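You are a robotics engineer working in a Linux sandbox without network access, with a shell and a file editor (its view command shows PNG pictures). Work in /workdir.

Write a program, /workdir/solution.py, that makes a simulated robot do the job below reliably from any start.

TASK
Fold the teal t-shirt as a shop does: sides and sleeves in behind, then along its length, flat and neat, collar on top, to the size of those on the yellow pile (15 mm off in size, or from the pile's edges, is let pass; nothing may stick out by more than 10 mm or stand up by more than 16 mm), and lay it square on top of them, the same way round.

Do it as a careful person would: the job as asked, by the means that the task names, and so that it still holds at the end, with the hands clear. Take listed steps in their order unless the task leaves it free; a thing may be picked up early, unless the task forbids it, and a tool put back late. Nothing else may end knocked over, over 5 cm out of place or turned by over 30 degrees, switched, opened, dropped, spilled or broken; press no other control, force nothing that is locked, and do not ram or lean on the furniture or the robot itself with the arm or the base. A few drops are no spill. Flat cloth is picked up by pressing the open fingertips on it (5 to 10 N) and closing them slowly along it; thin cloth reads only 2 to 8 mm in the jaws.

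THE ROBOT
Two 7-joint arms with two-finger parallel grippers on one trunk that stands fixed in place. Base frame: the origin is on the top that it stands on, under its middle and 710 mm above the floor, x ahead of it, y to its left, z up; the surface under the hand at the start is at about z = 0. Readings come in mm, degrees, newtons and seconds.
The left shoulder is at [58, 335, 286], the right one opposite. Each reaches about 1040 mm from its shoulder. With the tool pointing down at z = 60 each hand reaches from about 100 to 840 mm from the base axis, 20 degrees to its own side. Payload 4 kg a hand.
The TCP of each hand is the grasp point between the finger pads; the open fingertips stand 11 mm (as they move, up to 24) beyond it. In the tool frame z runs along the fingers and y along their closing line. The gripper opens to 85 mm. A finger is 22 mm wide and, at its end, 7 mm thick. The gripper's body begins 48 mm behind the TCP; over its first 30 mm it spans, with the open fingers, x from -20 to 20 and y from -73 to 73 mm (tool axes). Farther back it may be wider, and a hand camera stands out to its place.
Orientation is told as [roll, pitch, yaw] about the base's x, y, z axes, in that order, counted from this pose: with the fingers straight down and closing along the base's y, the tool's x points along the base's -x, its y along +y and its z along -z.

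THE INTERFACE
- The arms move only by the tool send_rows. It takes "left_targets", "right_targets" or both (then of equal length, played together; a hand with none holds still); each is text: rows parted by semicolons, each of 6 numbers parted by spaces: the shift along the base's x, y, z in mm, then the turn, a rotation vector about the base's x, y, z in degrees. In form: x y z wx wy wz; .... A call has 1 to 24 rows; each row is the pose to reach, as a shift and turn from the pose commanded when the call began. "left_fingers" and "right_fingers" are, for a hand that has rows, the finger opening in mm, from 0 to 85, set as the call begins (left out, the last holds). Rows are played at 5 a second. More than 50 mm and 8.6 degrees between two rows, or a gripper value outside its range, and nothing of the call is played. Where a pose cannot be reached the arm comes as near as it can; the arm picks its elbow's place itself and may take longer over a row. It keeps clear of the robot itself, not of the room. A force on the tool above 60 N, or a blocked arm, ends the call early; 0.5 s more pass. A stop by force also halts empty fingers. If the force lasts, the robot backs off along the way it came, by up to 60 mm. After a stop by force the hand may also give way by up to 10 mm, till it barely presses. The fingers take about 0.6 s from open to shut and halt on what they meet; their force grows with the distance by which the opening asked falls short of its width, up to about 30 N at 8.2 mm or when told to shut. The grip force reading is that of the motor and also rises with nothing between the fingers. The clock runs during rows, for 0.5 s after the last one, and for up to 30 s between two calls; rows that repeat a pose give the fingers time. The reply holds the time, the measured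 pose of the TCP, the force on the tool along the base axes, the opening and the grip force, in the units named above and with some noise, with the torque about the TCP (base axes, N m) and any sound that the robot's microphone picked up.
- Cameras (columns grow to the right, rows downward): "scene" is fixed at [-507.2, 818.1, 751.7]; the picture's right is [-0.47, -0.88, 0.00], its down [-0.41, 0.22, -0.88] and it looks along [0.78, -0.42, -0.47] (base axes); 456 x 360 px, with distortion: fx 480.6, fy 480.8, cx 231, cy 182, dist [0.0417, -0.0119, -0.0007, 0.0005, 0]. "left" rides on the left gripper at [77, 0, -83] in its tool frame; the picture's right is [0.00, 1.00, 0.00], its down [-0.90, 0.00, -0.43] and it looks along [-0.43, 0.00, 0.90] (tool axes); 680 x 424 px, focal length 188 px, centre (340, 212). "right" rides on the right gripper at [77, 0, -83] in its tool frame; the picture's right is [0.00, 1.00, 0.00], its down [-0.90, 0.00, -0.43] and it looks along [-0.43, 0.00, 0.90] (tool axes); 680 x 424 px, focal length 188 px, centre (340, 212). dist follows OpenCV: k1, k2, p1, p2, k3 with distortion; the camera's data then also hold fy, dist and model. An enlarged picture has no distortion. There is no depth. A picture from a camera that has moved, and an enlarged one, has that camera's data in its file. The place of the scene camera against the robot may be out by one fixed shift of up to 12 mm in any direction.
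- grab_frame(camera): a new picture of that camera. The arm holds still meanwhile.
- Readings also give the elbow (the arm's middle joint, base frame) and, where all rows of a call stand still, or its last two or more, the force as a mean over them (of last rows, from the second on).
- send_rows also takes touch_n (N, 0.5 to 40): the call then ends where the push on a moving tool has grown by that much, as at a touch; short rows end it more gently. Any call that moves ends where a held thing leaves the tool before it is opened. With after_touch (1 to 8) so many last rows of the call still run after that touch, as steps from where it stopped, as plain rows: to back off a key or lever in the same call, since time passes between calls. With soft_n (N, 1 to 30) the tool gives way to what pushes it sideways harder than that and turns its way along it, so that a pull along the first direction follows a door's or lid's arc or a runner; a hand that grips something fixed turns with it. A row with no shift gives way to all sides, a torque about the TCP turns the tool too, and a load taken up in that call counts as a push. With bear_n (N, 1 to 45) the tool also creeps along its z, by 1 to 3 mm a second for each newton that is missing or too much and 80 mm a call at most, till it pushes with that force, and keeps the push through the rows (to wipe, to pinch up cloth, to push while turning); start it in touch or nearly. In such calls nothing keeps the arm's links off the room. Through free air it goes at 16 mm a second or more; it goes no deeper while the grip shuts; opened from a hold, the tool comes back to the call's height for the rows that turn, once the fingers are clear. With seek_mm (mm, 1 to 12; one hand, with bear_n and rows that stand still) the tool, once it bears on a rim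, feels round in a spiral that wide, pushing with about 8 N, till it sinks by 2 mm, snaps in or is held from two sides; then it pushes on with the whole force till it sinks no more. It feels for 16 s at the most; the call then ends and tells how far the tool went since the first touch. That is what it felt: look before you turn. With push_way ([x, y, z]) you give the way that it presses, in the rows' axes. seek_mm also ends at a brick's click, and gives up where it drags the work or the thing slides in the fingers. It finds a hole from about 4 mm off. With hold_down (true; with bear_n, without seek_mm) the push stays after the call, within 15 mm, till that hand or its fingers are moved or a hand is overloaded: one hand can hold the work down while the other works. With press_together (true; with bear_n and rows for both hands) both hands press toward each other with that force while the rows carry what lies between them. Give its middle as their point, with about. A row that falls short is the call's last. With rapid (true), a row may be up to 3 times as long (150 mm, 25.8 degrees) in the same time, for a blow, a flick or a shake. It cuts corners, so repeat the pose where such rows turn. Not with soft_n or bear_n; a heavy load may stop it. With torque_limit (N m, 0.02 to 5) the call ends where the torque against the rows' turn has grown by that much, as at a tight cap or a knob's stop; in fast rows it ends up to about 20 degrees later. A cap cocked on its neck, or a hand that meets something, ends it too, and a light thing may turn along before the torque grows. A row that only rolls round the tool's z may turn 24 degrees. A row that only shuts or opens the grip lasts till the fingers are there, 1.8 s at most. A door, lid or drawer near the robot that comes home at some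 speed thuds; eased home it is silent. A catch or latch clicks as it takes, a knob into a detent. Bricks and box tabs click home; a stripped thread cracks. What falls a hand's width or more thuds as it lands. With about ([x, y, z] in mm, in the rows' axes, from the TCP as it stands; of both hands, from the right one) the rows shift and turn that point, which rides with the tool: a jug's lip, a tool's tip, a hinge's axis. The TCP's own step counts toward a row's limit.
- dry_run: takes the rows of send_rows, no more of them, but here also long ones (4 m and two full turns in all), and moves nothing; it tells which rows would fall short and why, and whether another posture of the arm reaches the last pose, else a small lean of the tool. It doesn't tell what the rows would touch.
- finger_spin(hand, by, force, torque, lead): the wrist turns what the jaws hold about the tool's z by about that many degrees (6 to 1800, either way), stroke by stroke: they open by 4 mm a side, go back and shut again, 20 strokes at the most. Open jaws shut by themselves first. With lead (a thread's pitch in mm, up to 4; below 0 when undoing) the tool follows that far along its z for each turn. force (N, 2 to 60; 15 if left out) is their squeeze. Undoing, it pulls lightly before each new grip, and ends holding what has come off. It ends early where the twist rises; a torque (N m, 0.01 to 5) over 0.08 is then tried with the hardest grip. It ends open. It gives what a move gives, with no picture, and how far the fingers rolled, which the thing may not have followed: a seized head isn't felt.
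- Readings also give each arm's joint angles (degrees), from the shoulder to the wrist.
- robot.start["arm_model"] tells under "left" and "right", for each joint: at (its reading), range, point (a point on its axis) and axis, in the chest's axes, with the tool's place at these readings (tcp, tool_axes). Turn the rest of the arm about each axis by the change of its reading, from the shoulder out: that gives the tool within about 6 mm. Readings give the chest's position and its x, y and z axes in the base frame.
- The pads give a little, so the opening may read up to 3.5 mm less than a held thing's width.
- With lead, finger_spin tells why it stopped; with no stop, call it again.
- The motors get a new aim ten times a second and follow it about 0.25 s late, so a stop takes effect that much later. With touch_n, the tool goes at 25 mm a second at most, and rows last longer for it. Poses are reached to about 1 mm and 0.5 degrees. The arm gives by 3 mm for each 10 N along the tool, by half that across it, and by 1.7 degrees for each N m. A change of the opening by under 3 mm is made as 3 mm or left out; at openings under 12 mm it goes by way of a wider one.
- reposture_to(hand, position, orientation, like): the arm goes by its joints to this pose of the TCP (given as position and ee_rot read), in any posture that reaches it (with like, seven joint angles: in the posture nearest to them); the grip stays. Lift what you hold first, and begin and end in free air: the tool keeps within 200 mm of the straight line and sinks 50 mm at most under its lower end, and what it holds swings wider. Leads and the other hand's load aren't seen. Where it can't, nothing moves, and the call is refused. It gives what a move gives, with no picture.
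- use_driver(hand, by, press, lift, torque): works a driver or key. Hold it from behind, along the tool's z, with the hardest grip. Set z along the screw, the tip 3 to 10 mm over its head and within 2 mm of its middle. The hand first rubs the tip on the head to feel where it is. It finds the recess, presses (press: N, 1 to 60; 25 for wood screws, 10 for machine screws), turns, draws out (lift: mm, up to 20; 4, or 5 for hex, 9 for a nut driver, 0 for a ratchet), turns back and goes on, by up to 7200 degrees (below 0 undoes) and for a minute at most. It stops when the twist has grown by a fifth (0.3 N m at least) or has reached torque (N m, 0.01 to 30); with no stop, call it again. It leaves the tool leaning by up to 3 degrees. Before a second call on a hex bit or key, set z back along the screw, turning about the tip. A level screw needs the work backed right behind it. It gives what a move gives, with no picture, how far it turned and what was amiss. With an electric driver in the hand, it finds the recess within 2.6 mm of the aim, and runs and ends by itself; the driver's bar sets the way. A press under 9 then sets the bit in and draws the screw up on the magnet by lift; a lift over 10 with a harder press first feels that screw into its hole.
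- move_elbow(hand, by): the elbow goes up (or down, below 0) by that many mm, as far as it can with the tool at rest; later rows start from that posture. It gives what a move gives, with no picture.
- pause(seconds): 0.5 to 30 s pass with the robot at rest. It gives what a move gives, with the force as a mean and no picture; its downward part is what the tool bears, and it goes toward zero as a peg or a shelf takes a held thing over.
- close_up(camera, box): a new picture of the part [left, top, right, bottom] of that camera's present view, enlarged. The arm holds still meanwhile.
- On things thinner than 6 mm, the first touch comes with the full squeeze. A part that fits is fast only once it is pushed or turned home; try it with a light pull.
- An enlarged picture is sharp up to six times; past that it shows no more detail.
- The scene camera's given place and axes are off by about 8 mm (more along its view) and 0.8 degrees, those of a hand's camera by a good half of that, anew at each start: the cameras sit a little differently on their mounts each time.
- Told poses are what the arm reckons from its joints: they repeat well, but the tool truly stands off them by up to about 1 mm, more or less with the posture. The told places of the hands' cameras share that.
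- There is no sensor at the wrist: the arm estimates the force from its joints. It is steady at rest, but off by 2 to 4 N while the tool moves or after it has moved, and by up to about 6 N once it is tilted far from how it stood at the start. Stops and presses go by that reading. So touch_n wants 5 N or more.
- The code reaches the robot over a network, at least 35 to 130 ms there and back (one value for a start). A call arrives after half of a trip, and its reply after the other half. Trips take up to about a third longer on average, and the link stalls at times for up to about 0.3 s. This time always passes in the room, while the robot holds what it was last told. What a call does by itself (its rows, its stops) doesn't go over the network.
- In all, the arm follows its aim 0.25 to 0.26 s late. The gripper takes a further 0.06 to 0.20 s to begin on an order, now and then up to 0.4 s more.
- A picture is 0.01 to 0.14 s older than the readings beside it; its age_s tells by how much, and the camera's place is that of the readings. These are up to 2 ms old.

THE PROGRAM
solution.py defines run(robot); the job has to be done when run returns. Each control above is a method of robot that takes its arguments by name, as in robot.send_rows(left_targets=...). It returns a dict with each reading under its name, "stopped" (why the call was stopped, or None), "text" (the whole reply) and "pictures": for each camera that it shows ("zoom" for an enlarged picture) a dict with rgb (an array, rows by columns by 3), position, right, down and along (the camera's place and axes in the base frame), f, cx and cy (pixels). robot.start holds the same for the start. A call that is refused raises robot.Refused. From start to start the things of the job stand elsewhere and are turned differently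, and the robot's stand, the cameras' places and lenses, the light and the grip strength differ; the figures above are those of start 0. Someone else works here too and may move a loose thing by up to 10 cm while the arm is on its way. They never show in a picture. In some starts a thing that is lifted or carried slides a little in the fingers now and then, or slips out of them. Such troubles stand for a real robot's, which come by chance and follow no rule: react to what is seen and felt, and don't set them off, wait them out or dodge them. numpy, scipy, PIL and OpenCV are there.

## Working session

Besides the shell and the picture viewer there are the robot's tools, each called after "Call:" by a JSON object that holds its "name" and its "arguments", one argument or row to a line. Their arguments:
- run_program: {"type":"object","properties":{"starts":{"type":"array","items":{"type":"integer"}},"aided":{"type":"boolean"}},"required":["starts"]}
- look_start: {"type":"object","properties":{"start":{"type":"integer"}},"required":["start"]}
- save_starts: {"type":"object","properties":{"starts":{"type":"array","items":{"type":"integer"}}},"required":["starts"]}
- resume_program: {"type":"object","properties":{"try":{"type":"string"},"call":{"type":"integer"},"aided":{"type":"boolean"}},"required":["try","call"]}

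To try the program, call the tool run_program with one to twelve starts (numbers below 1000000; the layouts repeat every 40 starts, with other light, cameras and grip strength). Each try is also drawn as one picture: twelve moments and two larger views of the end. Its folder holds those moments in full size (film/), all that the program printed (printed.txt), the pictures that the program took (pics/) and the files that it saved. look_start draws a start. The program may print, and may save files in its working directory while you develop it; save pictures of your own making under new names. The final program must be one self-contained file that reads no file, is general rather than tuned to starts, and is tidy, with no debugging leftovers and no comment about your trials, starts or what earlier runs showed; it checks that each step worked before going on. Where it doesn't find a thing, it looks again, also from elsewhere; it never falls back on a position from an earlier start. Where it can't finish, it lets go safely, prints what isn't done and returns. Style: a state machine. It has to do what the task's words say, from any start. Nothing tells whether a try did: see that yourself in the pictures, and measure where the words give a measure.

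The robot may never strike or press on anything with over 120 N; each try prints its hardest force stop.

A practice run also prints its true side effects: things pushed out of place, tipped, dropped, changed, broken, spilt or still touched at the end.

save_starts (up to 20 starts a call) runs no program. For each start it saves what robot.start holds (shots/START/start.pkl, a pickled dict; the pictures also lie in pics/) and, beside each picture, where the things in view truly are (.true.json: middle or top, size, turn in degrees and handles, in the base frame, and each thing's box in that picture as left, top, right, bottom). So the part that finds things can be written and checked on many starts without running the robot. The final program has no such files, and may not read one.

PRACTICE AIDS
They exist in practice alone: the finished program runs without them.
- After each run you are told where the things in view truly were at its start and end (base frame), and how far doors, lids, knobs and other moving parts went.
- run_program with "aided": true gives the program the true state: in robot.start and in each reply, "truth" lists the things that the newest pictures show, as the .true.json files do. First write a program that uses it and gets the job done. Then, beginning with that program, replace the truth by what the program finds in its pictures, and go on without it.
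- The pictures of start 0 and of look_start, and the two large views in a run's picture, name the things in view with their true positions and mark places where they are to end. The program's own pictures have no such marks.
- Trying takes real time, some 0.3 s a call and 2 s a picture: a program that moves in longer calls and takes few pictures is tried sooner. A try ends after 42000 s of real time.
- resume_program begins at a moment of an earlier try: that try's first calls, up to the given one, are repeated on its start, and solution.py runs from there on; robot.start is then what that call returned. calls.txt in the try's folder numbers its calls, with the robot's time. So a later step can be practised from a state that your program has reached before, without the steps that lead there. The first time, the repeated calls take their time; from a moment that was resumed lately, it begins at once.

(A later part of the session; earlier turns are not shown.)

View /workdir/tmp/m.png

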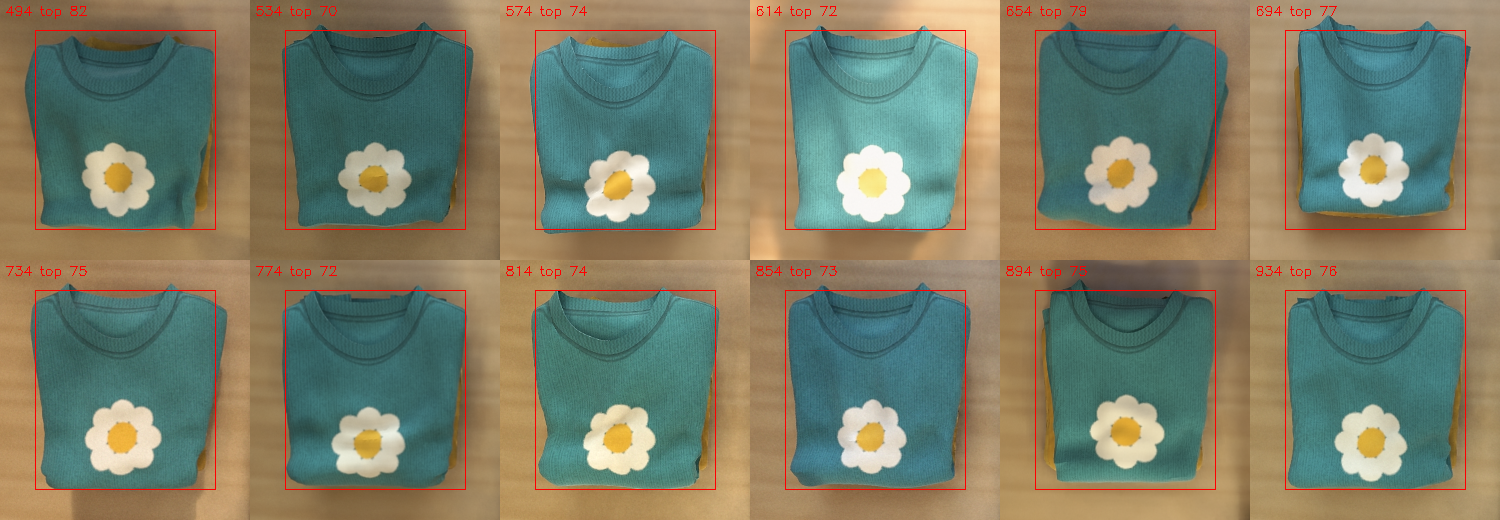

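```bash
cd /workdir; wc -l src/*.py; cat src/c_plan.py
```

```text
   86 src/a_geometry.py
  106 src/b_arms.py
  126 src/c_plan.py
  187 src/d_rig.py
   96 src/dev1.py
   11 src/dev2.py
   71 src/dev3.py
    4 src/dev4.py
   62 src/dev5.py
   67 src/dev6.py
   11 src/dev7.py
   80 src/devbase.py
   71 src/e_eyes.py
  195 src/e_see.py
   74 src/f_folds.py
  353 src/g_job.py
 1600 total


# ---------------------------------------------------------------- planning a two-handed stroke

ARM_GAP = 22.0
SLIGHT_TROUBLE, MOST_TROUBLE = 5.0, 18.0  # How far, in mm, a move may eat into its margins.
FINGER_WIDTH = 22.0
SHUT_REACH, OPEN_REACH = 24.0, 11.0  # How far the fingertips stand beyond the TCP.
WRAP_RADIUS = 16.0  # A hand that rolls winds cloth round its finger.


class Stroke:
    """The way of the fingertips: of two grips `span` apart on one crease, or of one hand if that is 0.

    A key is (frame, z, lean, stage). The crease lies along the frame's u with its middle at the
    origin, and the cloth is laid down toward -v. `lean` raises the grip at +u over the other.
    `stage` runs from 0 (pinch) over 1 (lifted) and 2 (carried) to 3 (laid down). A hand that ends
    rolled over the laid cloth stays higher by `relief` for each degree, so that its knuckle keeps off it.
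    """

    def __init__(self, span, keys, swing=0.0, relief=0.0, pitch=0.0, reach=SHUT_REACH, step=60.0):
        self.span, self.swing, self.relief, self.pitch, self.reach = span, swing, relief, pitch, reach
        table = np.array([[*frame.origin[:2], z, frame.heading, lean, stage] for frame, z, lean, stage in keys])
        table[:, 3] = np.unwrap(table[:, 3], period=360)
        rows, self.key_rows = [table[0]], [0]
        for a, b in zip(table, table[1:]):
            count = max(1, int(np.ceil(max(np.linalg.norm((b - a)[:3]) / step, abs(b - a)[3] / 6))))
            rows.extend(np.linspace(a, b, count + 1)[1:])
            self.key_rows.append(len(rows) - 1)
        rows = np.array(rows)
        self.middle, self.heading, self.lean, self.stage = rows[:, :3], rows[:, 3], rows[:, 4], rows[:, 5]

    def poses(self, style, hand, numbers):
        """TCP positions and tool axes of one hand, for each set of `numbers`."""
        end, flip = style[hand]
        _, pitch, pitch_change, *rolls = numbers[:, :6].T if hand == "left" else numbers[:, 6:12].T
        blend = np.array([np.interp(self.stage, range(4), row) for row in np.eye(4)])
        roll = np.column_stack(rolls) @ blend[1:]
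        pitch = self.pitch + pitch[:, None] + pitch_change[:, None] * np.clip(self.stage - 1, 0, 1)
        swing = np.sin(np.pi * np.clip(self.stage - 1, 0, 1))[:, None] * numbers[:, None, 12:14] * self.swing
        along = turn(UP, self.heading) @ X_AXIS * self.span + self.lean[:, None] * UP
        axes = tool_axes(self.heading, roll, pitch, flip)
        tips = self.middle + end * along / 2 + np.pad(swing, ((0, 0), (0, 0), (0, 1)))
        tips -= WRAP_RADIUS * np.radians(roll)[..., None] * (turn(UP, self.heading) @ Y_AXIS)
        tips[..., 2] += FINGER_WIDTH / 2 * np.abs(axes[..., 2, 0]) + self.relief * short_of(roll, -10) * blend[3]
        return tips - self.reach * axes[..., 2], axes


class Plan:
    """A stroke, with the poses and postures that carry it out."""

    def __init__(self, planner, stroke, style, numbers, room):
        self.stroke, self.style, self.numbers = stroke, style, numbers
        (self.trouble,), joints = planner.roll_out(stroke, style, numbers[None], room)
        self.cost = self.trouble + numbers ** 2 @ planner.PRICE
        self.joints = {hand: track[0] for hand, track in joints.items()}
        self.poses = {hand: list(zip(*(part[0] for part in stroke.poses(style, hand, numbers[None]))))
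                      for hand in style}

    def between(self, first, last):
        """Both hands' poses after key `first`, up to key `last`."""
        rows = self.stroke.key_rows
        return {hand: poses[rows[first] + 1:rows[last] + 1] for hand, poses in self.poses.items()}


class Planner:
    """Finds how the hands must lean, and the postures to begin in, for a stroke to be within reach."""

    # For each hand: swivel, pitch, its change in the carry, and roll at stages 1 to 3. Then the carry's swing.
    SPREAD = np.array([20, 22, 8, 15, 20, 20] * 2 + [12, 12], float)
    BOUND = np.array([70, 55, 45, 50, 55, 55] * 2 + [45, 45], float)
    PRICE = np.array([0.2, 1.0, 4.0, 0.4, 0.4, 0.8] * 2 + [0.2, 0.2]) / 400

    def __init__(self, chains):
        self.chains = chains
        self.random = np.random.default_rng(0)

    def roll_out(self, stroke, style, numbers, room):
        """Trouble along the stroke, and each hand's joints, for each set of numbers."""
        trouble, limbs, joints = 0.0, {}, {}
        for hand in style:
            chain, index = self.chains[hand], HANDS.index(hand)
            position, axes = stroke.poses(style, hand, numbers)
            track = [chain.posture(position[:, 0], axes[:, 0], numbers[:, 6 * index])]
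            for row in range(1, position.shape[1]):
                track.append(chain.follow(track[-1], position[:, row], axes[:, row]))
            joints[hand] = np.stack(track, 1)
            limbs[hand], tcp = chain.limbs(joints[hand])
            haste = np.abs(np.diff(joints[hand], axis=1, prepend=joints[hand][:, :1])).max(-1)
            trouble = trouble + (arm_trouble(chain, joints[hand], limbs[hand], room)
                                 + short_of(1.5, np.linalg.norm(tcp - position, axis=-1))
                                 + short_of(22, haste))
        if len(style) == 2:
            trouble = trouble + short_of(gap_between(*limbs.values()), ARM_GAP)
        else:
            trouble = trouble + short_of(self.chains[other_hand(hand)].clearance(limbs[hand]), 110)
        return 0.7 * trouble.max(1) + 0.6 * trouble.mean(1), joints

    def improve(self, stroke, room, search, rounds, count=70):
        """Cross-entropy search that goes on from an earlier one."""
        for _ in range(rounds):
            numbers = self.random.multivariate_normal(search["mean"], search["spread"], count)
            numbers = np.clip(np.vstack([search["best"], search["mean"], numbers]), -self.BOUND, self.BOUND)
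            trouble, _ = self.roll_out(stroke, search["style"], numbers, room)
            cost = trouble + numbers ** 2 @ self.PRICE
            order = np.argsort(cost)[:count // 6]
            steps = numbers[order] - search["mean"]
            search.update(best=numbers[order[0]], cost=cost[order[0]], mean=numbers[order].mean(0),
                          spread=0.6 * search["spread"] + 0.4 * steps.T @ steps / len(order) + 0.1 * np.eye(14))

    def plan(self, stroke, room):
        if stroke.span:
            styles = [{"left": (end, left), "right": (-end, right)}
                      for end in (1, -1) for left in (0, 1) for right in (0, 1)]
        else:
            styles = [{hand: (0, flip)} for hand in HANDS for flip in (0, 1)]
        searches = [dict(style=style, best=np.zeros(14), mean=np.zeros(14), spread=np.diag(self.SPREAD ** 2))
                    for style in styles]
        for keep, rounds in ((8, 2), (4, 4), (2, 8), (1, 16)):
            searches = searches[:keep]
            for search in searches:
                self.improve(stroke, room, search, rounds)
            searches.sort(key=lambda search: search["cost"])
            if searches[0]["cost"] < 0.05:
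                break
        return Plan(self, stroke, searches[0]["style"], searches[0]["best"], room)
```

```bash
cd /workdir; cat src/f_folds.py src/dev7.py
```

```text
# ---------------------------------------------------------------- the strokes

HOVER = 125.0
HEM_GRIP, SHOULDER_GRIP = 22.0, 345.0
# Where the side folds are pinched, from the middle line, at the hem and at the shoulder.
# The strip is narrower than the pile, because it spreads again while it hangs from the hands.
FIRST_LINE, SECOND_LINE = np.array([69.5, 71.0]), np.array([77.5, 77.0])
# The grips' way in the second side fold: (outward shift, height at the shoulder, height at the hem).
# They rise in an arc about the first crease, which so stays on the table.
SECOND_WAY = [(-12, 25, 25), (-12, 80, 80), (-44, 140, 140), (-92, 174, 168), (-140, 168, 146),
              (-120, 132, 100), (-50, 72, 42), (23, 14, 10), (37, 5, 5)]
# The length fold is pinched this far from the hem, through the side flaps, so that they stay shut.
LENGTH_LINE, LENGTH_SPAN = 199.5, 94.0
# The jaws' opening and the push for a pinch, and how thick the cloth lies there.
SIDE_PINCH, LENGTH_PINCH = (30, 7, 5), (52, 10, 9)
# Ways of the grips over the pile, as (distance from its crease edge, height), each with its price.
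# The best begins well beyond the collar edge: both halves are drawn up over it and come to lie taut.
LAYING_END = [(150, 103), (92, 62), (38, 23), (23, 14)]
LAYING_WAYS = [([(252, 205), (248, 165), (205, 135), *LAYING_END], 0.0),
               ([(232, 205), (230, 168), (200, 138), *LAYING_END], 2.5),
               ([(218, 205), (218, 170), (196, 140), *LAYING_END], 6.0),
               ([(205, 205), (205, 175), (190, 145), *LAYING_END], 10.0)]


def first_way(drag):
    """The grips' way in the first side fold, which draws the shirt along by about `drag`."""
    return [(-12, 25, 25), (min(-12, drag - 140), 155, 155), (drag - 212, 196, 192), (drag - 198, 162, 158),
            (drag - 105, 52, 48), (drag - 12, 8, 8), (drag, 5, 5)]


def side_stroke(shirt, side, line, way):
    """Pinch the shirt along a line on one side of its middle and lay that side under."""
    taper = bearing((SHOULDER_GRIP - HEM_GRIP, side * (line[1] - line[0])))
    crease = shirt.moved((HEM_GRIP + SHOULDER_GRIP) / 2, side * line.mean(), 90 + 90 * side + taper)
    top = int(np.argmax([point[1] for point in way]))
    stages = np.interp(range(len(way)), [-1, top, top + 1, len(way) - 1], [0, 1, 2, 3])
    keys = [(crease, HOVER, 0, 0), (crease, 0, 0, 0)]
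    keys += [(crease.moved(0, -out), (shoulder + hem) / 2, side * (hem - shoulder), stage)
             for (out, shoulder, hem), stage in zip(way, stages)]
    return Stroke(SHOULDER_GRIP - HEM_GRIP, [*keys, (keys[-1][0], HOVER, 0, 3)])


def length_stroke(strip, pile, way):
    """Pinch the strip across its middle, carry it over the pile and lay its hem half under."""
    crease = strip.moved(LENGTH_LINE, 0, -90)
    heights = [height for _, height in way]
    stages = np.interp(heights, [heights[-1], heights[0]], [3, 2])
    laying = [(pile.moved(u, 0, -90), PILE_TOP + height, 0, stage) for (u, height), stage in zip(way, stages)]
    keys = [(crease, HOVER, 0, 0), (crease, 0, 0, 0), (crease.moved(0, 8), 28, 0, 0.1),
            (crease.moved(0, 25), laying[0][1], 0, 1), *laying, (laying[-1][0], PILE_TOP + 90, 0, 3)]
    return Stroke(LENGTH_SPAN, keys, swing=4, relief=0.3)


def push_stroke(pile, direction, distance):
    """Push the pile at its foot with both open fingertips, along one of its axes."""
    depth = (PILE_HIGH - PILE_LOW)[direction // 90 % 2] / 2
    contact = pile.moved(PILE_MIDDLE, 0, direction).moved(-depth - FINGER_WIDTH / 2, 0)
    keys = [(-28, HOVER), (-28, 5), (distance, 5), (distance - 25, 8), (distance - 30, HOVER)]
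    return Stroke(0, [(contact.moved(u, 0), z, 0, 0) for u, z in keys], pitch=-20, reach=OPEN_REACH)


def pushed(pile, direction, distance):
    return pile.moved(*(turn(UP, direction) @ X_AXIS * distance)[:2])


def is_free(pile, strip, room):
    """Whether the pile would stand clear of the shirt, the post and the arms' feet, inside the work's room."""
    box = joined(*[[(PILE_LOW[0], PILE_HIGH[1]), PILE_HIGH]] * 2)
    feet = np.array([POST[0, 0], *room.feet])
    corners = pile.box(PILE_LOW, PILE_HIGH)
    return (distances(pile.local(feet), box).min() > 70 and distances(strip.local(corners), STRIP).min() > 25
            and distances(pile.local(strip.at(*STRIP.T)), box).min() > 25 and room.depth(corners).min() > 50)
SHORT = [(205, 210), (205, 185), (190, 158), (92, 60), (38, 23), (23, 14)]
LONG = LAYING_WAYS[0][0]
VARIANTS = [(o, s, w) for o, s in ((52, 78), (52, 112), (82, 78), (82, 112), (82, 94), (66, 94)) for w in 'SL']
OPENING, LENGTH_SPAN, WAY = VARIANTS[VAR % 12]
LENGTH_PINCH = (OPENING, 10, 9); k = (195 - OPENING / 2) / 169
way = [(195 + (u - 195) * k, h * k if h > 25 else h) for u, h in (SHORT if WAY == 'S' else LONG)]
LAYING_WAYS = [(way, 0.0)]
def run(robot):
    spy = Spy(robot); job = Job(spy); instrument(job, spy); log('VARIANT', VARIANTS[VAR % 12]); job.may_slide = False
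    job.run()
    if job.laid and not os.environ.get('V'): stereo(job)
```

```bash
cd /workdir; cat src/g_job.py
```

```text
# ---------------------------------------------------------------- the job

TABLE = Frame((0, 0), 0), (-450, -750), (1000, 1000)
# Spots of the table to look at for a thing that the first pictures do not show.
SURVEY = [(400, 0), (330, 420), (330, -420), (120, 600), (120, -600), (-60, 170), (-60, -170), (650, 250),
          (650, -250)]
MOST_SETBACKS = 8
EASY_COST, SLIDE_PRICE = 11.0, 3.0
EDGE_TOLERANCE = 15.0


class Job:
    """The state machine: each state is a method that returns the next one."""

    def __init__(self, robot):
        self.rig = Rig(robot)
        self.eyes, self.planner = Eyes(self.rig), Planner(self.rig.chains)
        self.views = [self.eyes.read(*item) for item in robot.start["pictures"].items()]
        self.known = {"hands": ([self.rig.pose(hand)[0] for hand in HANDS], 110),
                      "elbows": ([np.array(robot.start[hand + "_elbow"]) for hand in HANDS], 62)}
        self.shirt = self.pile = self.pile_home = self.plan = self.slide = self.doubted = None
        self.lookers, self.side, self.folds = HANDS, 1, 0
        self.may_slide, self.laid = True, False
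        self.after_setback, self.undone = self.find_shirt, "the teal shirt is not folded"

    def run(self):
        state, setbacks = self.find_shirt, 0
        while state:
            try:
                state = state()
            except Setback as setback:
                print(f"{state.__name__}: {setback}")
                setbacks += 1
                self.let_go_safely()
                if setbacks < MOST_SETBACKS:
                    state = self.after_setback
                else:
                    state = self.return_pile if setbacks < MOST_SETBACKS + 2 else None
        if self.pile_home:
            print("Not done: the yellow pile is not back in its place.")
        print(f"Not done: {self.undone}." if self.undone else "The teal shirt lies folded on the yellow pile.")

    @property
    def room(self):
        return Room(self.rig.chains, self.known.values())

    @property
    def forms(self):
        """The shirt's outline after no, one and two side folds."""
        return [SHIRT, HALF_FOLDED[self.side], STRIP]

    # ---- finding things

    def look(self, points, hands=HANDS, unlike=(), favour=40):
        hand, yaw = self.eyes.face(points, self.room, hands, unlike, favour)
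        self.views.append(self.eyes.take(hand))
        return self.views[-1], hand, yaw

    def search(self, colour, shape, z):
        """Find a shape in the pictures so far, or else in new ones from elsewhere."""
        sheet, spots = Sheet(*TABLE, z, 6), list(SURVEY)
        while True:
            frame, share, _ = best_match(evidence(self.views, sheet, colour), sheet, shape)
            if share > 0.6:
                return frame
            if not spots:
                self.views = []
                raise Setback(f"the {colour.name} cloth is not in sight")
            if share > 0.15:
                spots.sort(key=lambda spot: np.linalg.norm(frame.origin[:2] - spot))
            self.look(Frame(spots.pop(0), 0).box((-130, -130), (130, 130), z), favour=8)

    def find_shirt(self):
        self.shirt = self.search(TEAL, SHIRT, 3)
        self.known["shirt"] = self.shirt.at(*SHIRT.T), 120
        return self.measure_shirt

    def measure_shirt(self):
        """Two looks from opposite sides give the flat shirt's place and the camera's seat on its mount."""
        sightings, hands, yaws = [], self.lookers, []
        for _ in range(2):
            view, hand, yaw = self.look(self.shirt.at(*surround(SHIRT, 15), 3), hands, yaws)
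            outline, _ = trace(view, Sheet(self.shirt, (-130, -370), (530, 370), 3, 1.5), TEAL)
            shirt, share = fit_shape(outline, self.shirt, SHIRT)
            if share < 0.45 or (sightings and shift_between(shirt, self.shirt, SHIRT) > 35):
                self.views = [view]
                raise Setback("the shirt is not where it was seen")
            sightings.append((view, outline))
            self.shirt, hands, yaws = shirt, [hand], [yaw]
        self.eyes.corrections[hand], self.shirt = calibrate(sightings, self.shirt)
        self.known["shirt"] = self.shirt.at(*SHIRT.T), 130
        return self.find_pile

    def find_pile(self):
        """Place the pile; the camera that sees it best is calibrated while the shirt still lies flat."""
        self.pile = self.pile or self.search(YELLOW, PILE, PILE_RIM)
        hand = self.locate_pile(favour=8)
        if hand not in self.eyes.corrections:
            self.lookers = [hand]
            return self.measure_shirt
        self.after_setback = self.check_shirt
        return self.fold_first_side

    def locate_pile(self, favour=40):
        """Measure the top shirt of the pile, following it if it has been moved; tells which hand looked."""
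        for attempt in range(4):
            middle = self.pile.moved(PILE_MIDDLE, 0)
            self.known[f"pile {len(self.known)}"] = self.pile.box(PILE_LOW, PILE_HIGH), 150
            view, hand, _ = self.look(middle.box((-125, -125), (125, 125), PILE_TOP), favour=favour)
            outline, seen = trace(view, Sheet(middle, (-260, -260), (260, 260), PILE_RIM, 1.5), YELLOW)
            if len(outline) > 30:
                self.pile, share = fit_pile(outline, middle.heading)
                if share > 0.7 and seen > 0.7 and np.linalg.norm(middle.local(self.pile.at(PILE_MIDDLE, 0))) < 30:
                    return hand
            if attempt or len(outline) <= 30:
                self.views = [view]
                self.pile = self.search(YELLOW, PILE, PILE_RIM)
        raise Setback("the yellow pile cannot be made out")

    def new_place(self, frame, shape, colour, z):
        """Where a shape has been moved to, as both hands see it from where they are; None if it lies at `frame`."""
        sheet, parts = Sheet(frame, shape.min(0) - 130, shape.max(0) + 130, z, 2), []
        for view in map(self.eyes.take, HANDS):
            points, _ = trace(view, sheet, colour)
            parts.append(points[np.linalg.norm(points - view.eye, axis=1) < 2 * (view.eye[2] - z)])
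        outline = np.vstack(parts)
        if len(outline) < 50:
            return None
        found, _ = fit_shape(outline, frame, shape)
        before, after = (np.mean(np.abs(distances(place.local(outline), shape)) > 14) for place in (frame, found))
        moved = before > 0.5 or (before - after > 0.14 and shift_between(found, frame, shape) > 18)
        return found if moved else None

    def check_shirt(self):
        """Look at the shirt, tell how far it is folded, and go on from there."""
        yaws = []
        for _ in range(3):
            view, _, yaw = self.look(self.shirt.at(*surround(self.forms[self.folds], 35), 8), unlike=yaws)
            outline, seen = trace(view, Sheet(self.shirt, (-200, -420), (600, 420), 3 + 3 * self.folds, 1.5), TEAL)
            if len(outline) < 30:
                self.views = [view]
                self.shirt = self.search(TEAL, self.forms[self.folds], 6)
                continue
            sheet = Sheet(self.shirt, (-200, -420), (600, 420), 6, 5)
            votes = evidence([view], sheet, TEAL)
            matches = [best_match(votes, sheet, form, range(-40, 41, 4)) for form in self.forms]
            self.folds = int(np.argmax([overlap for _, _, overlap in matches]))
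            frame, _, overlap = matches[self.folds]
            self.shirt, _ = fit_shape(outline, frame, self.forms[self.folds])
            self.known[f"shirt {self.folds}"] = self.shirt.at(*self.forms[self.folds].T), 110
            if seen > 0.85:
                break
            yaws.append(yaw)
        if seen < 0.5:
            raise Setback("the shirt cannot be made out")
        if overlap < 0.7:
            raise Setback("the shirt lies in a heap")
        if self.folds == 0:
            return self.fold_first_side
        if self.folds == 1:
            open_half = outline[self.side * self.shirt.local(outline)[:, 1] < 20]
            self.shirt, _ = fit_shape(open_half, self.shirt, SHIRT)
            return self.fold_second_side
        offset, slope = np.mean([edge_line(self.shirt.local(outline), side, 20, 350) for side in (-1, 1)], 0)
        self.shirt = self.shirt.moved(0, offset, bearing((1, slope)))
        return self.measure_pile

    def measure_pile(self):
        self.locate_pile()
        return self.fold_onto_pile

    # ---- handling the cloth

    def reach(self, plan):
        """Bring the hands to where a plan begins."""
        if plan.trouble > MOST_TROUBLE:
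            raise Setback("the work is out of the arms' reach")
        goals = {hand: track[0] for hand, track in plan.joints.items()}
        if len(goals) == 1:
            (hand, track), = plan.joints.items()
            goals.update(self.rig.aside(hand, self.rig.chains[hand].limbs(track)[0], self.room))
        self.rig.travel(*self.rig.route(goals, self.room))
        self.plan = plan

    def grip(self, plan, opening, force, thickness):
        """Pinch the cloth with both hands, if it still lies where it was seen."""
        rig, shape = self.rig, self.forms[self.folds]
        self.reach(plan)
        down = {hand: poses[-1] for hand, poses in plan.between(0, 1).items()}
        rig.play({hand: [(position + 50 * UP, axes)] for hand, (position, axes) in down.items()}, opening)
        seen_twice = self.doubted and shift_between(self.doubted, self.shirt, shape) < 10
        if not seen_twice and self.new_place(self.shirt, shape, TEAL, 3 + 3 * self.folds):
            self.doubted = self.shirt
            raise Setback("the shirt has been moved")
        for attempt in range(3):
            empty = [hand for hand in HANDS if hand not in rig.holding]
            if attempt:
                rig.shift(empty, 12 * UP, opening)
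                rig.set_fingers(empty, opening + 8 * attempt)
            rig.play({hand: [(down[hand][0] + thickness * UP, down[hand][1])] for hand in empty})
            rig.pinch(empty, min(force + 2 * attempt, 10))
            if len(rig.holding) == 2:
                return rig.play(plan.between(1, 2), step=30)
        raise Setback("the fingers do not catch the cloth")

    def let_go(self, opening):
        self.rig.set_fingers(self.plan.poses, opening)
        self.rig.draw_back(self.plan.poses)
        self.rig.play({hand: poses[-1:] for hand, poses in self.plan.poses.items()})
        self.plan = None

    def let_go_safely(self):
        """Go back along a stroke that was broken off, put the cloth down and lift the hands clear."""
        rig, plan, self.plan = self.rig, self.plan, None
        if not plan:
            return
        hands, lifted = list(plan.poses), plan.stroke.key_rows[2]
        row = int(np.argmin(sum(np.linalg.norm([pose[0] - rig.aim[hand][0] for pose in poses], axis=1)
                                for hand, poses in plan.poses.items())))
        back = {hand: poses[lifted:row][::-1] for hand, poses in plan.poses.items()}
        steps = [lambda: rig.play(back, step=30)] if rig.holding and row > lifted else []
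        steps += [lambda: rig.set_fingers(hands, 40), lambda: rig.draw_back(hands),
                  lambda: rig.shift(hands, UP * max(20, 170 - min(rig.aim[hand][0][2] for hand in hands)))]
        for step in steps:
            try:
                step()
            except Setback as setback:
                print(f"while letting go: {setback}")

    # ---- folding

    def fold_side(self, plan):
        self.grip(plan, *SIDE_PINCH)
        self.rig.play(plan.between(2, -2), step=30)
        self.let_go(24)
        self.folds += 1

    def fold_first_side(self):
        """Choose the side, and how far to draw the shirt, so that both side folds are within reach."""
        options = []
        away = -int(np.sign(self.shirt.local(self.pile.origin)[1]))
        for side, drag in ((away, 37), (away, 100), (away, 150), (-away, 37)):
            after = self.shirt.moved(0, side * (drag + 8))
            plans = [self.planner.plan(stroke, self.room) for stroke in (
                side_stroke(self.shirt, side, FIRST_LINE, first_way(drag)),
                side_stroke(after, -side, SECOND_LINE, SECOND_WAY))]
            options.append((plans[0].cost + plans[1].cost + drag / 60, side, after, plans[0]))
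            if min(option[0] for option in options) < 2.5 + drag / 60:
                break
        _, self.side, after, plan = min(options, key=lambda option: option[0])
        self.fold_side(plan)
        self.shirt = after
        return self.check_shirt

    def fold_second_side(self):
        self.fold_side(self.planner.plan(side_stroke(self.shirt, -self.side, SECOND_LINE, SECOND_WAY), self.room))
        self.shirt = self.shirt.moved(0, -self.side * 52)
        return self.check_shirt

    def plan_laying(self):
        """The cost, the plan and the way of the best laying that is within reach."""
        options = []
        for way, price in LAYING_WAYS:
            plan = self.planner.plan(length_stroke(self.shirt, self.pile, way), self.room)
            options.append((plan.cost + price, plan, way))
            if plan.trouble < 0.5:
                break
        return min(options, key=lambda option: option[0])

    def fold_onto_pile(self):
        """Lift the strip at the length fold, carry it over the pile and lay it down there."""
        cost, plan, way = self.plan_laying()
        if cost > EASY_COST and self.may_slide:
            self.may_slide, self.slide = False, self.best_slide(cost - SLIDE_PRICE)
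            if self.slide:
                return self.slide_pile
        self.grip(plan, *LENGTH_PINCH)
        self.rig.play(plan.between(2, 4), step=30)
        pile = self.new_place(self.pile, PILE, YELLOW, PILE_RIM)
        if pile:
            self.pile, stroke = pile, length_stroke(self.shirt, pile, way)
            self.plan = plan = Plan(self.planner, stroke, plan.style, plan.numbers, self.room)
            self.rig.play({hand: poses[-1:] for hand, poses in plan.between(3, 4).items()}, step=15)
        self.rig.play(plan.between(4, -2), step=30)
        self.laid, self.after_setback = True, self.check_packet
        self.undone = "the folded shirt has not been checked"
        self.let_go(30)
        return self.check_packet

    def check_packet(self):
        """Measure the folded shirt's edges against the pile's."""
        yaws = []
        for _ in range(3):
            view, _, yaw = self.look(self.pile.box(PILE_LOW - 28, PILE_HIGH + 28, PACKET_TOP), unlike=yaws)
            outline, seen = trace(view, Sheet(self.pile, (-150, -250), (350, 250), PACKET_TOP, 1), TEAL)
            if seen > 0.6:
                break
            yaws.append(yaw)
        if len(outline) < 30:
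            self.undone = "the folded shirt is not on the pile"
            return self.return_pile
        points = self.pile.local(outline)[:, :2]
        error = np.abs([PILE_LOW - points.min(0), points.max(0) - PILE_HIGH]).max()
        self.undone = None if error < EDGE_TOLERANCE else f"the folded shirt is {error:.0f} mm off the pile's edges"
        return self.return_pile

    # ---- bringing the pile within reach of both hands

    def push(self, plan):
        self.rig.set_fingers(plan.poses, 85)
        self.rig.play(plan.between(0, 2), step=25, touch_n=25)
        self.rig.play(plan.between(2, -1))
        self.plan = None

    def best_slide(self, limit):
        """The push, with the pile's new place, that makes the laying easiest, if any costs less than `limit`."""
        best = None
        for direction, distance in itertools.product((0, 90, 180, 270), (90, 150)):
            pile = pushed(self.pile, direction, distance)
            if not is_free(pile, self.shirt, self.room):
                continue
            plans = [self.planner.plan(stroke, self.room) for stroke in (
                push_stroke(self.pile, direction, distance), length_stroke(self.shirt, pile, LAYING_WAYS[0][0]),
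                push_stroke(pile, (direction + 180) % 360, distance))]
            cost = sum(plan.cost for plan in plans)
            if cost < limit:
                best, limit = (plans[0], pile), cost
        return best

    def slide_pile(self):
        plan, pile = self.slide
        self.reach(plan)
        self.pile_home = self.pile
        self.push(plan)
        self.pile = pile
        return self.measure_pile

    def return_pile(self):
        if not self.pile_home:
            return None
        way = self.pile.local(self.pile_home.at(PILE_MIDDLE, 0)) - (PILE_MIDDLE, 0, 0)
        direction, distance = int(round(bearing(way) / 90)) % 4 * 90, np.abs(way).max()
        plan = self.planner.plan(push_stroke(self.pile, direction, distance), self.room)
        self.reach(plan)
        self.push(plan)
        self.pile, self.pile_home = pushed(self.pile, direction, distance), None
        return self.check_packet if self.laid else None


def run(robot):
    Job(robot).run()
```

```bash
cd /workdir; cat src/a_geometry.py src/d_rig.py; cat src/dev4.py src/devbase.py
```

```text
import itertools

import cv2
import numpy as np
from scipy import ndimage, optimize
from scipy.sparse import csgraph
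from scipy.spatial import ConvexHull
from scipy.spatial.transform import Rotation

HANDS = ("left", "right")
X_AXIS, Y_AXIS, UP = np.eye(3)
TOOL_DOWN = np.diag([-1.0, 1.0, -1.0])


class Setback(Exception):
    """A step did not do what it should."""


# ---------------------------------------------------------------- geometry

def turn(axis, degrees):
    """Rotation matrices about one unit axis, for an angle or an array of angles."""
    skew = np.cross(np.eye(3), axis)
    angle = np.radians(np.asarray(degrees, float))[..., None, None]
    return np.eye(3) + np.sin(angle) * skew + (1 - np.cos(angle)) * (skew @ skew)


def tool_axes(heading, roll=0.0, pitch=0.0, flip=0):
    """Tool axes for jaws that close across `heading`.

    The hand rolls about the heading, pitches about its closing line, and `flip`
    puts its camera on the other side.
    """
    return (turn(UP, heading) @ turn(X_AXIS, roll) @ turn(Y_AXIS, pitch)
            @ turn(UP, 180.0 * flip) @ TOOL_DOWN)


def wrap(degrees):
    return (degrees + 180.0) % 360.0 - 180.0


def bearing(vector):
    return float(np.degrees(np.arctan2(vector[1], vector[0])))


def other_hand(hand):
    return HANDS[hand == "left"]


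def short_of(value, least):
    return np.maximum(least - value, 0.0)


class Frame:
    """A place on the table: u runs along `heading`, v to the left of it."""

    def __init__(self, origin, heading):
        self.origin = np.array([origin[0], origin[1], 0.0])
        self.heading = wrap(float(heading))
        self.axes = turn(UP, heading)

    def at(self, u, v, z=0.0):
        return self.origin + np.stack(np.broadcast_arrays(u, v, z), -1) @ self.axes.T

    def local(self, points):
        return (np.asarray(points) - self.origin) @ self.axes

    def moved(self, u, v, by=0.0):
        return Frame(self.at(u, v), self.heading + by)

    def box(self, low, high, z=0.0):
        """The corners and the middle of a level rectangle."""
        return self.at(*np.array([*itertools.product(*zip(low, high)), np.add(low, high) / 2]).T, z)


def segment_gaps(first, second):
    """Distances between all segments of two sets, shaped (..., n, 2, 3) and (..., m, 2, 3)."""
    a, b = first[..., :, None, 0, :], second[..., None, :, 0, :]
    d, e = first[..., :, None, 1, :] - a, second[..., None, :, 1, :] - b
    r = a - b
    dd, ee, de, dr, er = (np.einsum("...i,...i", p, q)
                          for p, q in ((d, d), (e, e), (d, e), (d, r), (e, r)))
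    s = np.clip((de * er - dr * ee) / (dd * ee - de * de + 1e-6), 0, 1)
    t = np.clip((de * s + er) / ee, 0, 1)
    s = np.clip((de * t - dr) / dd, 0, 1)
    return np.linalg.norm(r + s[..., None] * d - t[..., None] * e, axis=-1)


# ---------------------------------------------------------------- moving the robot

ROWS_PER_CALL = 14
ARM_GIVE = 0.55  # mm for each newton along the tool
EMPTY_JAWS = 1.2
# Ways to lift an arm clear: its swing, the upper arm's rise and the elbow's bend, in degrees.
LIFTS = [(0, 14, 0), (0, 26, 18), (22, 16, 10), (-22, 16, 10), (45, 22, 18), (-45, 22, 18)]


class Rig:
    """The robot's controls, in absolute poses."""

    def __init__(self, robot):
        self.robot, self.reading, self.random = robot, robot.start, np.random.default_rng(2)
        self.chains = {hand: Chain(robot.start, hand) for hand in HANDS}
        self.aim = {hand: self.pose(hand) for hand in HANDS}
        self.holding = set()

    def pose(self, hand):
        turned = Rotation.from_euler("xyz", self.reading[hand + "_ee_rot"], degrees=True)
        return np.array(self.reading[hand + "_position"], float), turned.as_matrix() @ TOOL_DOWN

    def joints(self, hand):
        return np.array(self.reading[hand + "_joint angles"], float)

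    def opening(self, hand):
        return self.reading[hand + "_opening"]

    def row(self, hand, position, axes):
        twist = Rotation.from_matrix(axes @ self.aim[hand][1].T).as_rotvec(degrees=True)
        return " ".join(f"{value:.2f}" for value in np.r_[position - self.aim[hand][0], twist])

    def send(self, paths, fingers=None, **options):
        """One call of rows; `paths` holds a list of poses for each hand that moves."""
        for hand, path in paths.items():
            options[hand + "_targets"] = "; ".join(self.row(hand, *pose) for pose in path)
            if fingers is not None:
                options[hand + "_fingers"] = float(fingers)
        try:
            self.reading = self.robot.send_rows(**options)
            fault = self.reading["stopped"]
        except self.robot.Refused as refusal:
            self.reading, fault = self.robot.pause(seconds=0.5), str(refusal)
        for hand, path in paths.items():
            (position, axes), (goal, turned) = self.pose(hand), path[-1]
            if "bear_n" in options:
                goal = np.r_[goal[:2], position[2] - ARM_GIVE * options["bear_n"]]
            elif not fault and np.linalg.norm(position - goal) > 15:
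                fault = f"the {hand} hand fell short"
            elif np.linalg.norm(self.reading[hand + "_ft_force"]) < 4:
                goal = position
            self.aim[hand] = (position, axes) if fault else (goal, turned)
        for hand in [hand for hand in self.holding if self.opening(hand) < EMPTY_JAWS]:
            self.holding.remove(hand)
            fault = f"the cloth slipped from the {hand} hand"
        if fault:
            raise Setback(fault)

    def play(self, paths, fingers=None, step=45.0, **options):
        """Move through the poses, in rows of at most `step` mm."""
        rows = {hand: [self.aim[hand]] for hand in paths}
        for goals in zip(*paths.values()):
            legs = {}
            for hand, (position, axes) in zip(paths, goals):
                here, turned = rows[hand][-1]
                legs[hand] = here, turned, position - here, Rotation.from_matrix(axes @ turned.T).as_rotvec()
            count = int(1 + max(max(np.linalg.norm(shift) / step, np.degrees(np.linalg.norm(twist)) / 8)
                                for _, _, shift, twist in legs.values()))
            for hand, (here, turned, shift, twist) in legs.items():
                rows[hand] += [(here + share * shift, Rotation.from_rotvec(share * twist).as_matrix() @ turned)
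                               for share in np.arange(1, count + 1) / count]
        total = len(next(iter(rows.values())))
        for chunk in np.array_split(np.arange(1, total), -(-(total - 1) // ROWS_PER_CALL)):
            self.send({hand: [path[i] for i in chunk] for hand, path in rows.items()}, fingers, **options)

    def shift(self, hands, by, fingers=None, **options):
        self.play({hand: [(self.aim[hand][0] + by, self.aim[hand][1])] for hand in hands}, fingers, **options)

    def set_fingers(self, hands, opening):
        self.holding -= set(hands)
        self.send({hand: [self.aim[hand]] for hand in hands}, opening)

    def pinch(self, hands, force):
        """Press the open fingertips on the cloth and close them along it."""
        press = dict(bear_n=force, push_way=[0, 0, -1])
        self.send({hand: [(self.aim[hand][0] - depth * UP, self.aim[hand][1]) for depth in (1.5, 3, 3)]
                   for hand in hands}, **press)
        try:
            self.send({hand: [self.aim[hand]] for hand in hands}, 0, **press)
        except Setback:
            self.set_fingers(hands, 0)
        self.holding |= {hand for hand in hands if self.opening(hand) > EMPTY_JAWS}

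    def draw_back(self, hands):
        """Draw open fingers out of the cloth along their own length."""
        self.play({hand: [(self.aim[hand][0] - 22 * self.aim[hand][1][:, 2] + 10 * UP, self.aim[hand][1])]
                   for hand in hands})

    def postures_near(self, hand, joints, room, count):
        """`joints` and random postures like it, with their limbs and how badly each is placed."""
        swing, rise, fold, twist = self.random.uniform([-130, -10, -15, -60], [130, 50, 60, 60], (count, 4)).T
        change = np.column_stack([swing, -rise, 0 * rise, fold, 0 * rise, rise - fold, twist])
        postures = joints + np.vstack([np.zeros(7), change])
        limbs, tcp = self.chains[hand].limbs(postures)
        trouble = 2 * arm_trouble(self.chains[hand], postures, limbs, room) + short_of(tcp[:, 2], 150)
        return postures, limbs, trouble

    def aside(self, hand, way, room, sight=None):
        """Joints for the other arm that keep it clear of a hand's limbs on their `way`, and out of its sight."""
        other = other_hand(hand)
        postures, limbs, cost = self.postures_near(other, self.joints(other), room, 500)
        cost += 2 * short_of(gap_between(limbs[:, None], way).min(1), 45)
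        cost += 0.01 * np.abs(postures - postures[0]).sum(1)
        if sight is not None:
            cost += 0.5 * short_of(segment_gaps(sight, limbs[:, 1:]) - LIMB_RADII[1:], 25).max((-1, -2))
        return {other: postures[np.argmin(cost)]}

    def stops(self, hand, goal, room, extra):
        """Postures that an arm may pass through on its way to `goal`, with `extra` random ones near each end."""
        here = self.joints(hand)
        stops = [here, goal, (here + goal) / 2]
        for end in (here, goal):
            stops += [end + [swing, -rise, 0, fold, 0, rise - fold, 0] for swing, rise, fold in LIFTS]
            postures, _, trouble = self.postures_near(hand, end, room, 10 * extra)
            stops += list(postures[1:][np.argsort(trouble[1:], kind="stable")[:extra]])
        return np.array(stops)

    def leg_troubles(self, hand, stops, room):
        """Trouble of each joint move between a hand's stops, for each stop of the other arm."""
        chain, nodes, other = self.chains[hand], stops[hand], other_hand(hand)
        share = np.linspace(0, 1, 13)[:, None]
        joints = nodes[:, None, None] * (1 - share) + nodes[None, :, None] * share
        limbs, tcp = chain.limbs(joints)
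        stray = np.linalg.norm(tcp - tcp[:, :, :1] * (1 - share) - tcp[:, :, -1:] * share, axis=-1)
        floor = min(140, tcp[0, 0, 0, 2] - 3, tcp[1, 1, 0, 2] - 3)
        trouble = arm_trouble(chain, joints, limbs, room) + short_of(150, stray) + short_of(tcp[..., 2], floor)
        gaps = np.array([gap_between(limbs, still) for still in self.chains[other].limbs(stops[other])[0]])
        return (trouble + short_of(gaps, ARM_GAP))[..., 1:].max(-1)

    def route_through(self, stops, room):
        """The cheapest order of one-armed moves from each arm's first stop to its second, and its worst trouble."""
        size = len(stops["left"])
        trouble, cost = np.zeros((2,) + (size,) * 4)
        for hand in HANDS:
            legs = self.leg_troubles(hand, stops, room)
            lengths = 10 + np.abs(stops[hand][:, None] - stops[hand]).max(-1) / 20
            for still in range(size):
                place = np.s_[:, still, :, still] if hand == "left" else np.s_[still, :, still, :]
                trouble[place], cost[place] = legs[still], lengths + 4 * legs[still]
        _, before = csgraph.dijkstra(cost.reshape(size ** 2, -1), indices=0, return_predecessors=True)
        node = tuple(int(np.abs(stops[hand][1] - stops[hand][0]).max() > 0.01) for hand in HANDS)
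        moves, worst = [], 0.0
        while node != (0, 0):
            last = divmod(int(before[node[0] * size + node[1]]), size)
            moved = int(node[0] == last[0])
            moves.insert(0, (HANDS[moved], stops[HANDS[moved]][node[moved]]))
            node, worst = last, max(worst, trouble[last + node])
        return moves, worst

    def route(self, goals, room, tries=(0, 4, 4, 4)):
        """Moves that bring empty hands to the joint angles in `goals`, and the worst trouble on the way."""
        routes = []
        for extra in tries:
            stops = {hand: self.stops(hand, goals.get(hand, self.joints(hand)), room, extra) for hand in HANDS}
            routes.append(self.route_through(stops, room))
            if routes[-1][1] < SLIGHT_TROUBLE:
                break
        return min(routes, key=lambda route: route[1])

    def travel(self, moves, trouble):
        if trouble > MOST_TROUBLE:
            raise Setback("the arms find no clear way")
        for hand, joints in moves:
            position, axes, _, _ = self.chains[hand].forward(joints)
            orientation = Rotation.from_matrix(axes @ TOOL_DOWN).as_euler("xyz", degrees=True)
            try:
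                self.reading = self.robot.reposture_to(hand=hand, position=position.tolist(),
                                                       orientation=orientation.tolist(), like=joints.tolist())
            except self.robot.Refused:
                way = self.chains[hand].forward(np.linspace(self.joints(hand), joints, 13)[1:])
                self.play({hand: list(zip(*way[:2]))})
                continue
            self.aim[hand] = self.pose(hand) if self.reading["stopped"] else (position, axes)
            if self.reading["stopped"]:
                raise Setback(self.reading["stopped"])
def run(robot):
    spy = Spy(robot); job = Job(spy); instrument(job, spy)
    job.run()
    if job.laid and not os.environ.get('V'): stereo(job)

import os, time, pickle, builtins, traceback
_log = open('log.txt', 'w')
def log(*a): builtins.print(*a, file=_log, flush=True)
START = int(os.getcwd().split('start')[-1]); VAR = START // 40
class Spy:
    def __init__(s, robot):
        s.r = robot; s.start = robot.start; s.Refused = robot.Refused; s.n = 0; s.tag = 'start'; s.t0 = time.time(); s.truth = {}; s.last = robot.start; s.note(robot.start)
    def note(s, r):
        for t in r.get('truth', []):
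            if t['name'].startswith('teal'): s.truth['shirt'] = t
            if t['name'].startswith('folded'): s.truth['top' if t['centre'][2] > 20 else 'low'] = t
    def keep(s, r, cam, z=''):
        s.note(r); p = list(r['pictures'].values())[0]
        pickle.dump(dict(pic=p, truth=r.get('truth'), hand=cam, corr=s.job.eyes.corrections.get(cam, np.zeros(6)), pile=s.job.pile and (s.job.pile.origin, s.job.pile.heading), shirt=s.job.shirt and (s.job.shirt.origin, s.job.shirt.heading)), open('v%02d_%s%s.pkl' % (s.n, s.tag, z), 'wb')); s.n += 1
        t = s.truth.get('shirt')
        if t and not z and any(x['name'].startswith('teal') for x in r.get('truth', [])): log('   T', {k: t[k] for k in ('centre', 'corners', 'top_z', 'own_corners', 'neck')})
        return r
    def grab_frame(s, camera): return s.keep(s.r.grab_frame(camera=camera), camera)
    def close_up(s, camera, box): return s.keep(s.r.close_up(camera=camera, box=box), camera, 'z')
    def show(s, what):
        l = s.last; log(what, 't=%.1f' % l['time'], 'real %.0f' % (time.time() - s.t0), l['stopped'] or '')
        for h in HANDS: log('    ', h, l[h + '_position'], l[h + '_ee_rot'], 'F', l[h + '_ft_force'], 'op', l[h + '_opening'], 'J', l[h + '_joint angles'])
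    def send_rows(s, **k):
        s.last = s.r.send_rows(**k); s.show('shut' if k.get('left_fingers', k.get('right_fingers')) == 0 else 'rows'); return s.last
    def reposture_to(s, **k):
        try: s.last = s.r.reposture_to(**k)
        except s.Refused as e: log('REFUSED', e, k['hand'], np.round(k['position']), np.round(k['orientation']), np.round(k['like'])); raise
        s.show('post'); return s.last
    def pause(s, **k):
        s.last = s.r.pause(**k); s.show('PAUSE'); return s.last
def instrument(job, spy):
    spy.job = job
    def wrap_state(name):
        f = getattr(job, name)
        def g(*a, **k):
            spy.tag = name; log('STATE', name)
            try: out = f(*a, **k)
            except Setback as e: log('SETBACK', name, e); raise
            log('  shirt', job.shirt and (job.shirt.origin[:2].round(1).tolist(), round(job.shirt.heading, 1)), 'pile', job.pile and (job.pile.origin[:2].round(1).tolist(), round(job.pile.heading, 1)))
            return out
        g.__name__ = name
        setattr(job, name, g)
    for name in dir(Job):
        if name.split('_')[0] in ('find', 'measure', 'fold', 'check', 'spread', 'lay', 'slide', 'return', 'smooth', 'recover') and name not in ('fold_side',): wrap_state(name)
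    plan = job.planner.plan
    def p(*a, **k):
        r = plan(*a, **k); log('plan', spy.tag, 'trouble %.1f cost %.1f' % (r.trouble, r.cost), r.style, r.numbers.round().astype(int).tolist()); return r
    job.planner.plan = p
    def watch(name, show, owner=None):
        f = getattr(owner, name) if owner else globals()[name]
        def g(*a, **k):
            r = f(*a, **k); m = show(a, r)
            if m is not None: log('  ' + name, m)
            return r
        setattr(owner, name, g) if owner else globals().__setitem__(name, g)
    watch('best_match', lambda a, r: 'share %.2f overlap %.2f' % r[1:]); watch('fit_pile', lambda a, r: '%.2f' % r[1])
    watch('edge_line', lambda a, r: (a[1], (r @ [[1, 1], [22, 345]]).round(1).tolist()))
    watch('new_place', lambda a, r: (a[2].name, r and round(shift_between(r, a[0], a[1]), 1)), job)
    watch('route', lambda a, r: 'n %d trouble %.1f' % (len(r[0]), r[1]) if r[1] > 1 else None, job.rig)
    def tr(a, r):
        if spy.tag == 'check_packet' and len(r[0]):
            p = job.pile.local(r[0])[:, :2]; return 'seen %.2f packet %s' % (r[1], np.r_[PILE_LOW - p.min(0), p.max(0) - PILE_HIGH].round().astype(int).tolist())
        if not spy.tag.startswith('fold'): return 'seen %.2f' % r[1]
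    watch('trace', tr)
    look = job.look
    def l(points, *a, **k):
        r = look(points, *a, **k)
        if spy.tag in ('check_shirt', 'check_packet'):
            px = r[0].project(points)[0]; spy.close_up(r[1], [int(x) for x in (*np.maximum(px.min(0) - 10, 0), *np.minimum(px.max(0) + 10, [680, 424]))])
        return r
    job.look = l
def stereo(job, tag='end'):
    spy = job.rig.robot; spy.tag = tag; pts = job.pile.box(PILE_LOW - 25, PILE_HIGH + 25, PILE_TOP + 15)
    try:
        view, hand, _ = job.look(pts); home = job.rig.aim[hand]
        for k, d in enumerate(((0, 0), (-45, -25), (25, -60), (-10, 35))):
            if k: job.rig.play({hand: [(home[0] + [*d, 0], home[1])]}); view = job.eyes.take(hand)
            px = view.project(pts)[0]; spy.close_up(hand, [int(x) for x in (*np.maximum(px.min(0), 0), *np.minimum(px.max(0), [680, 424]))])
    except Setback as e: log('stereo', e)
```

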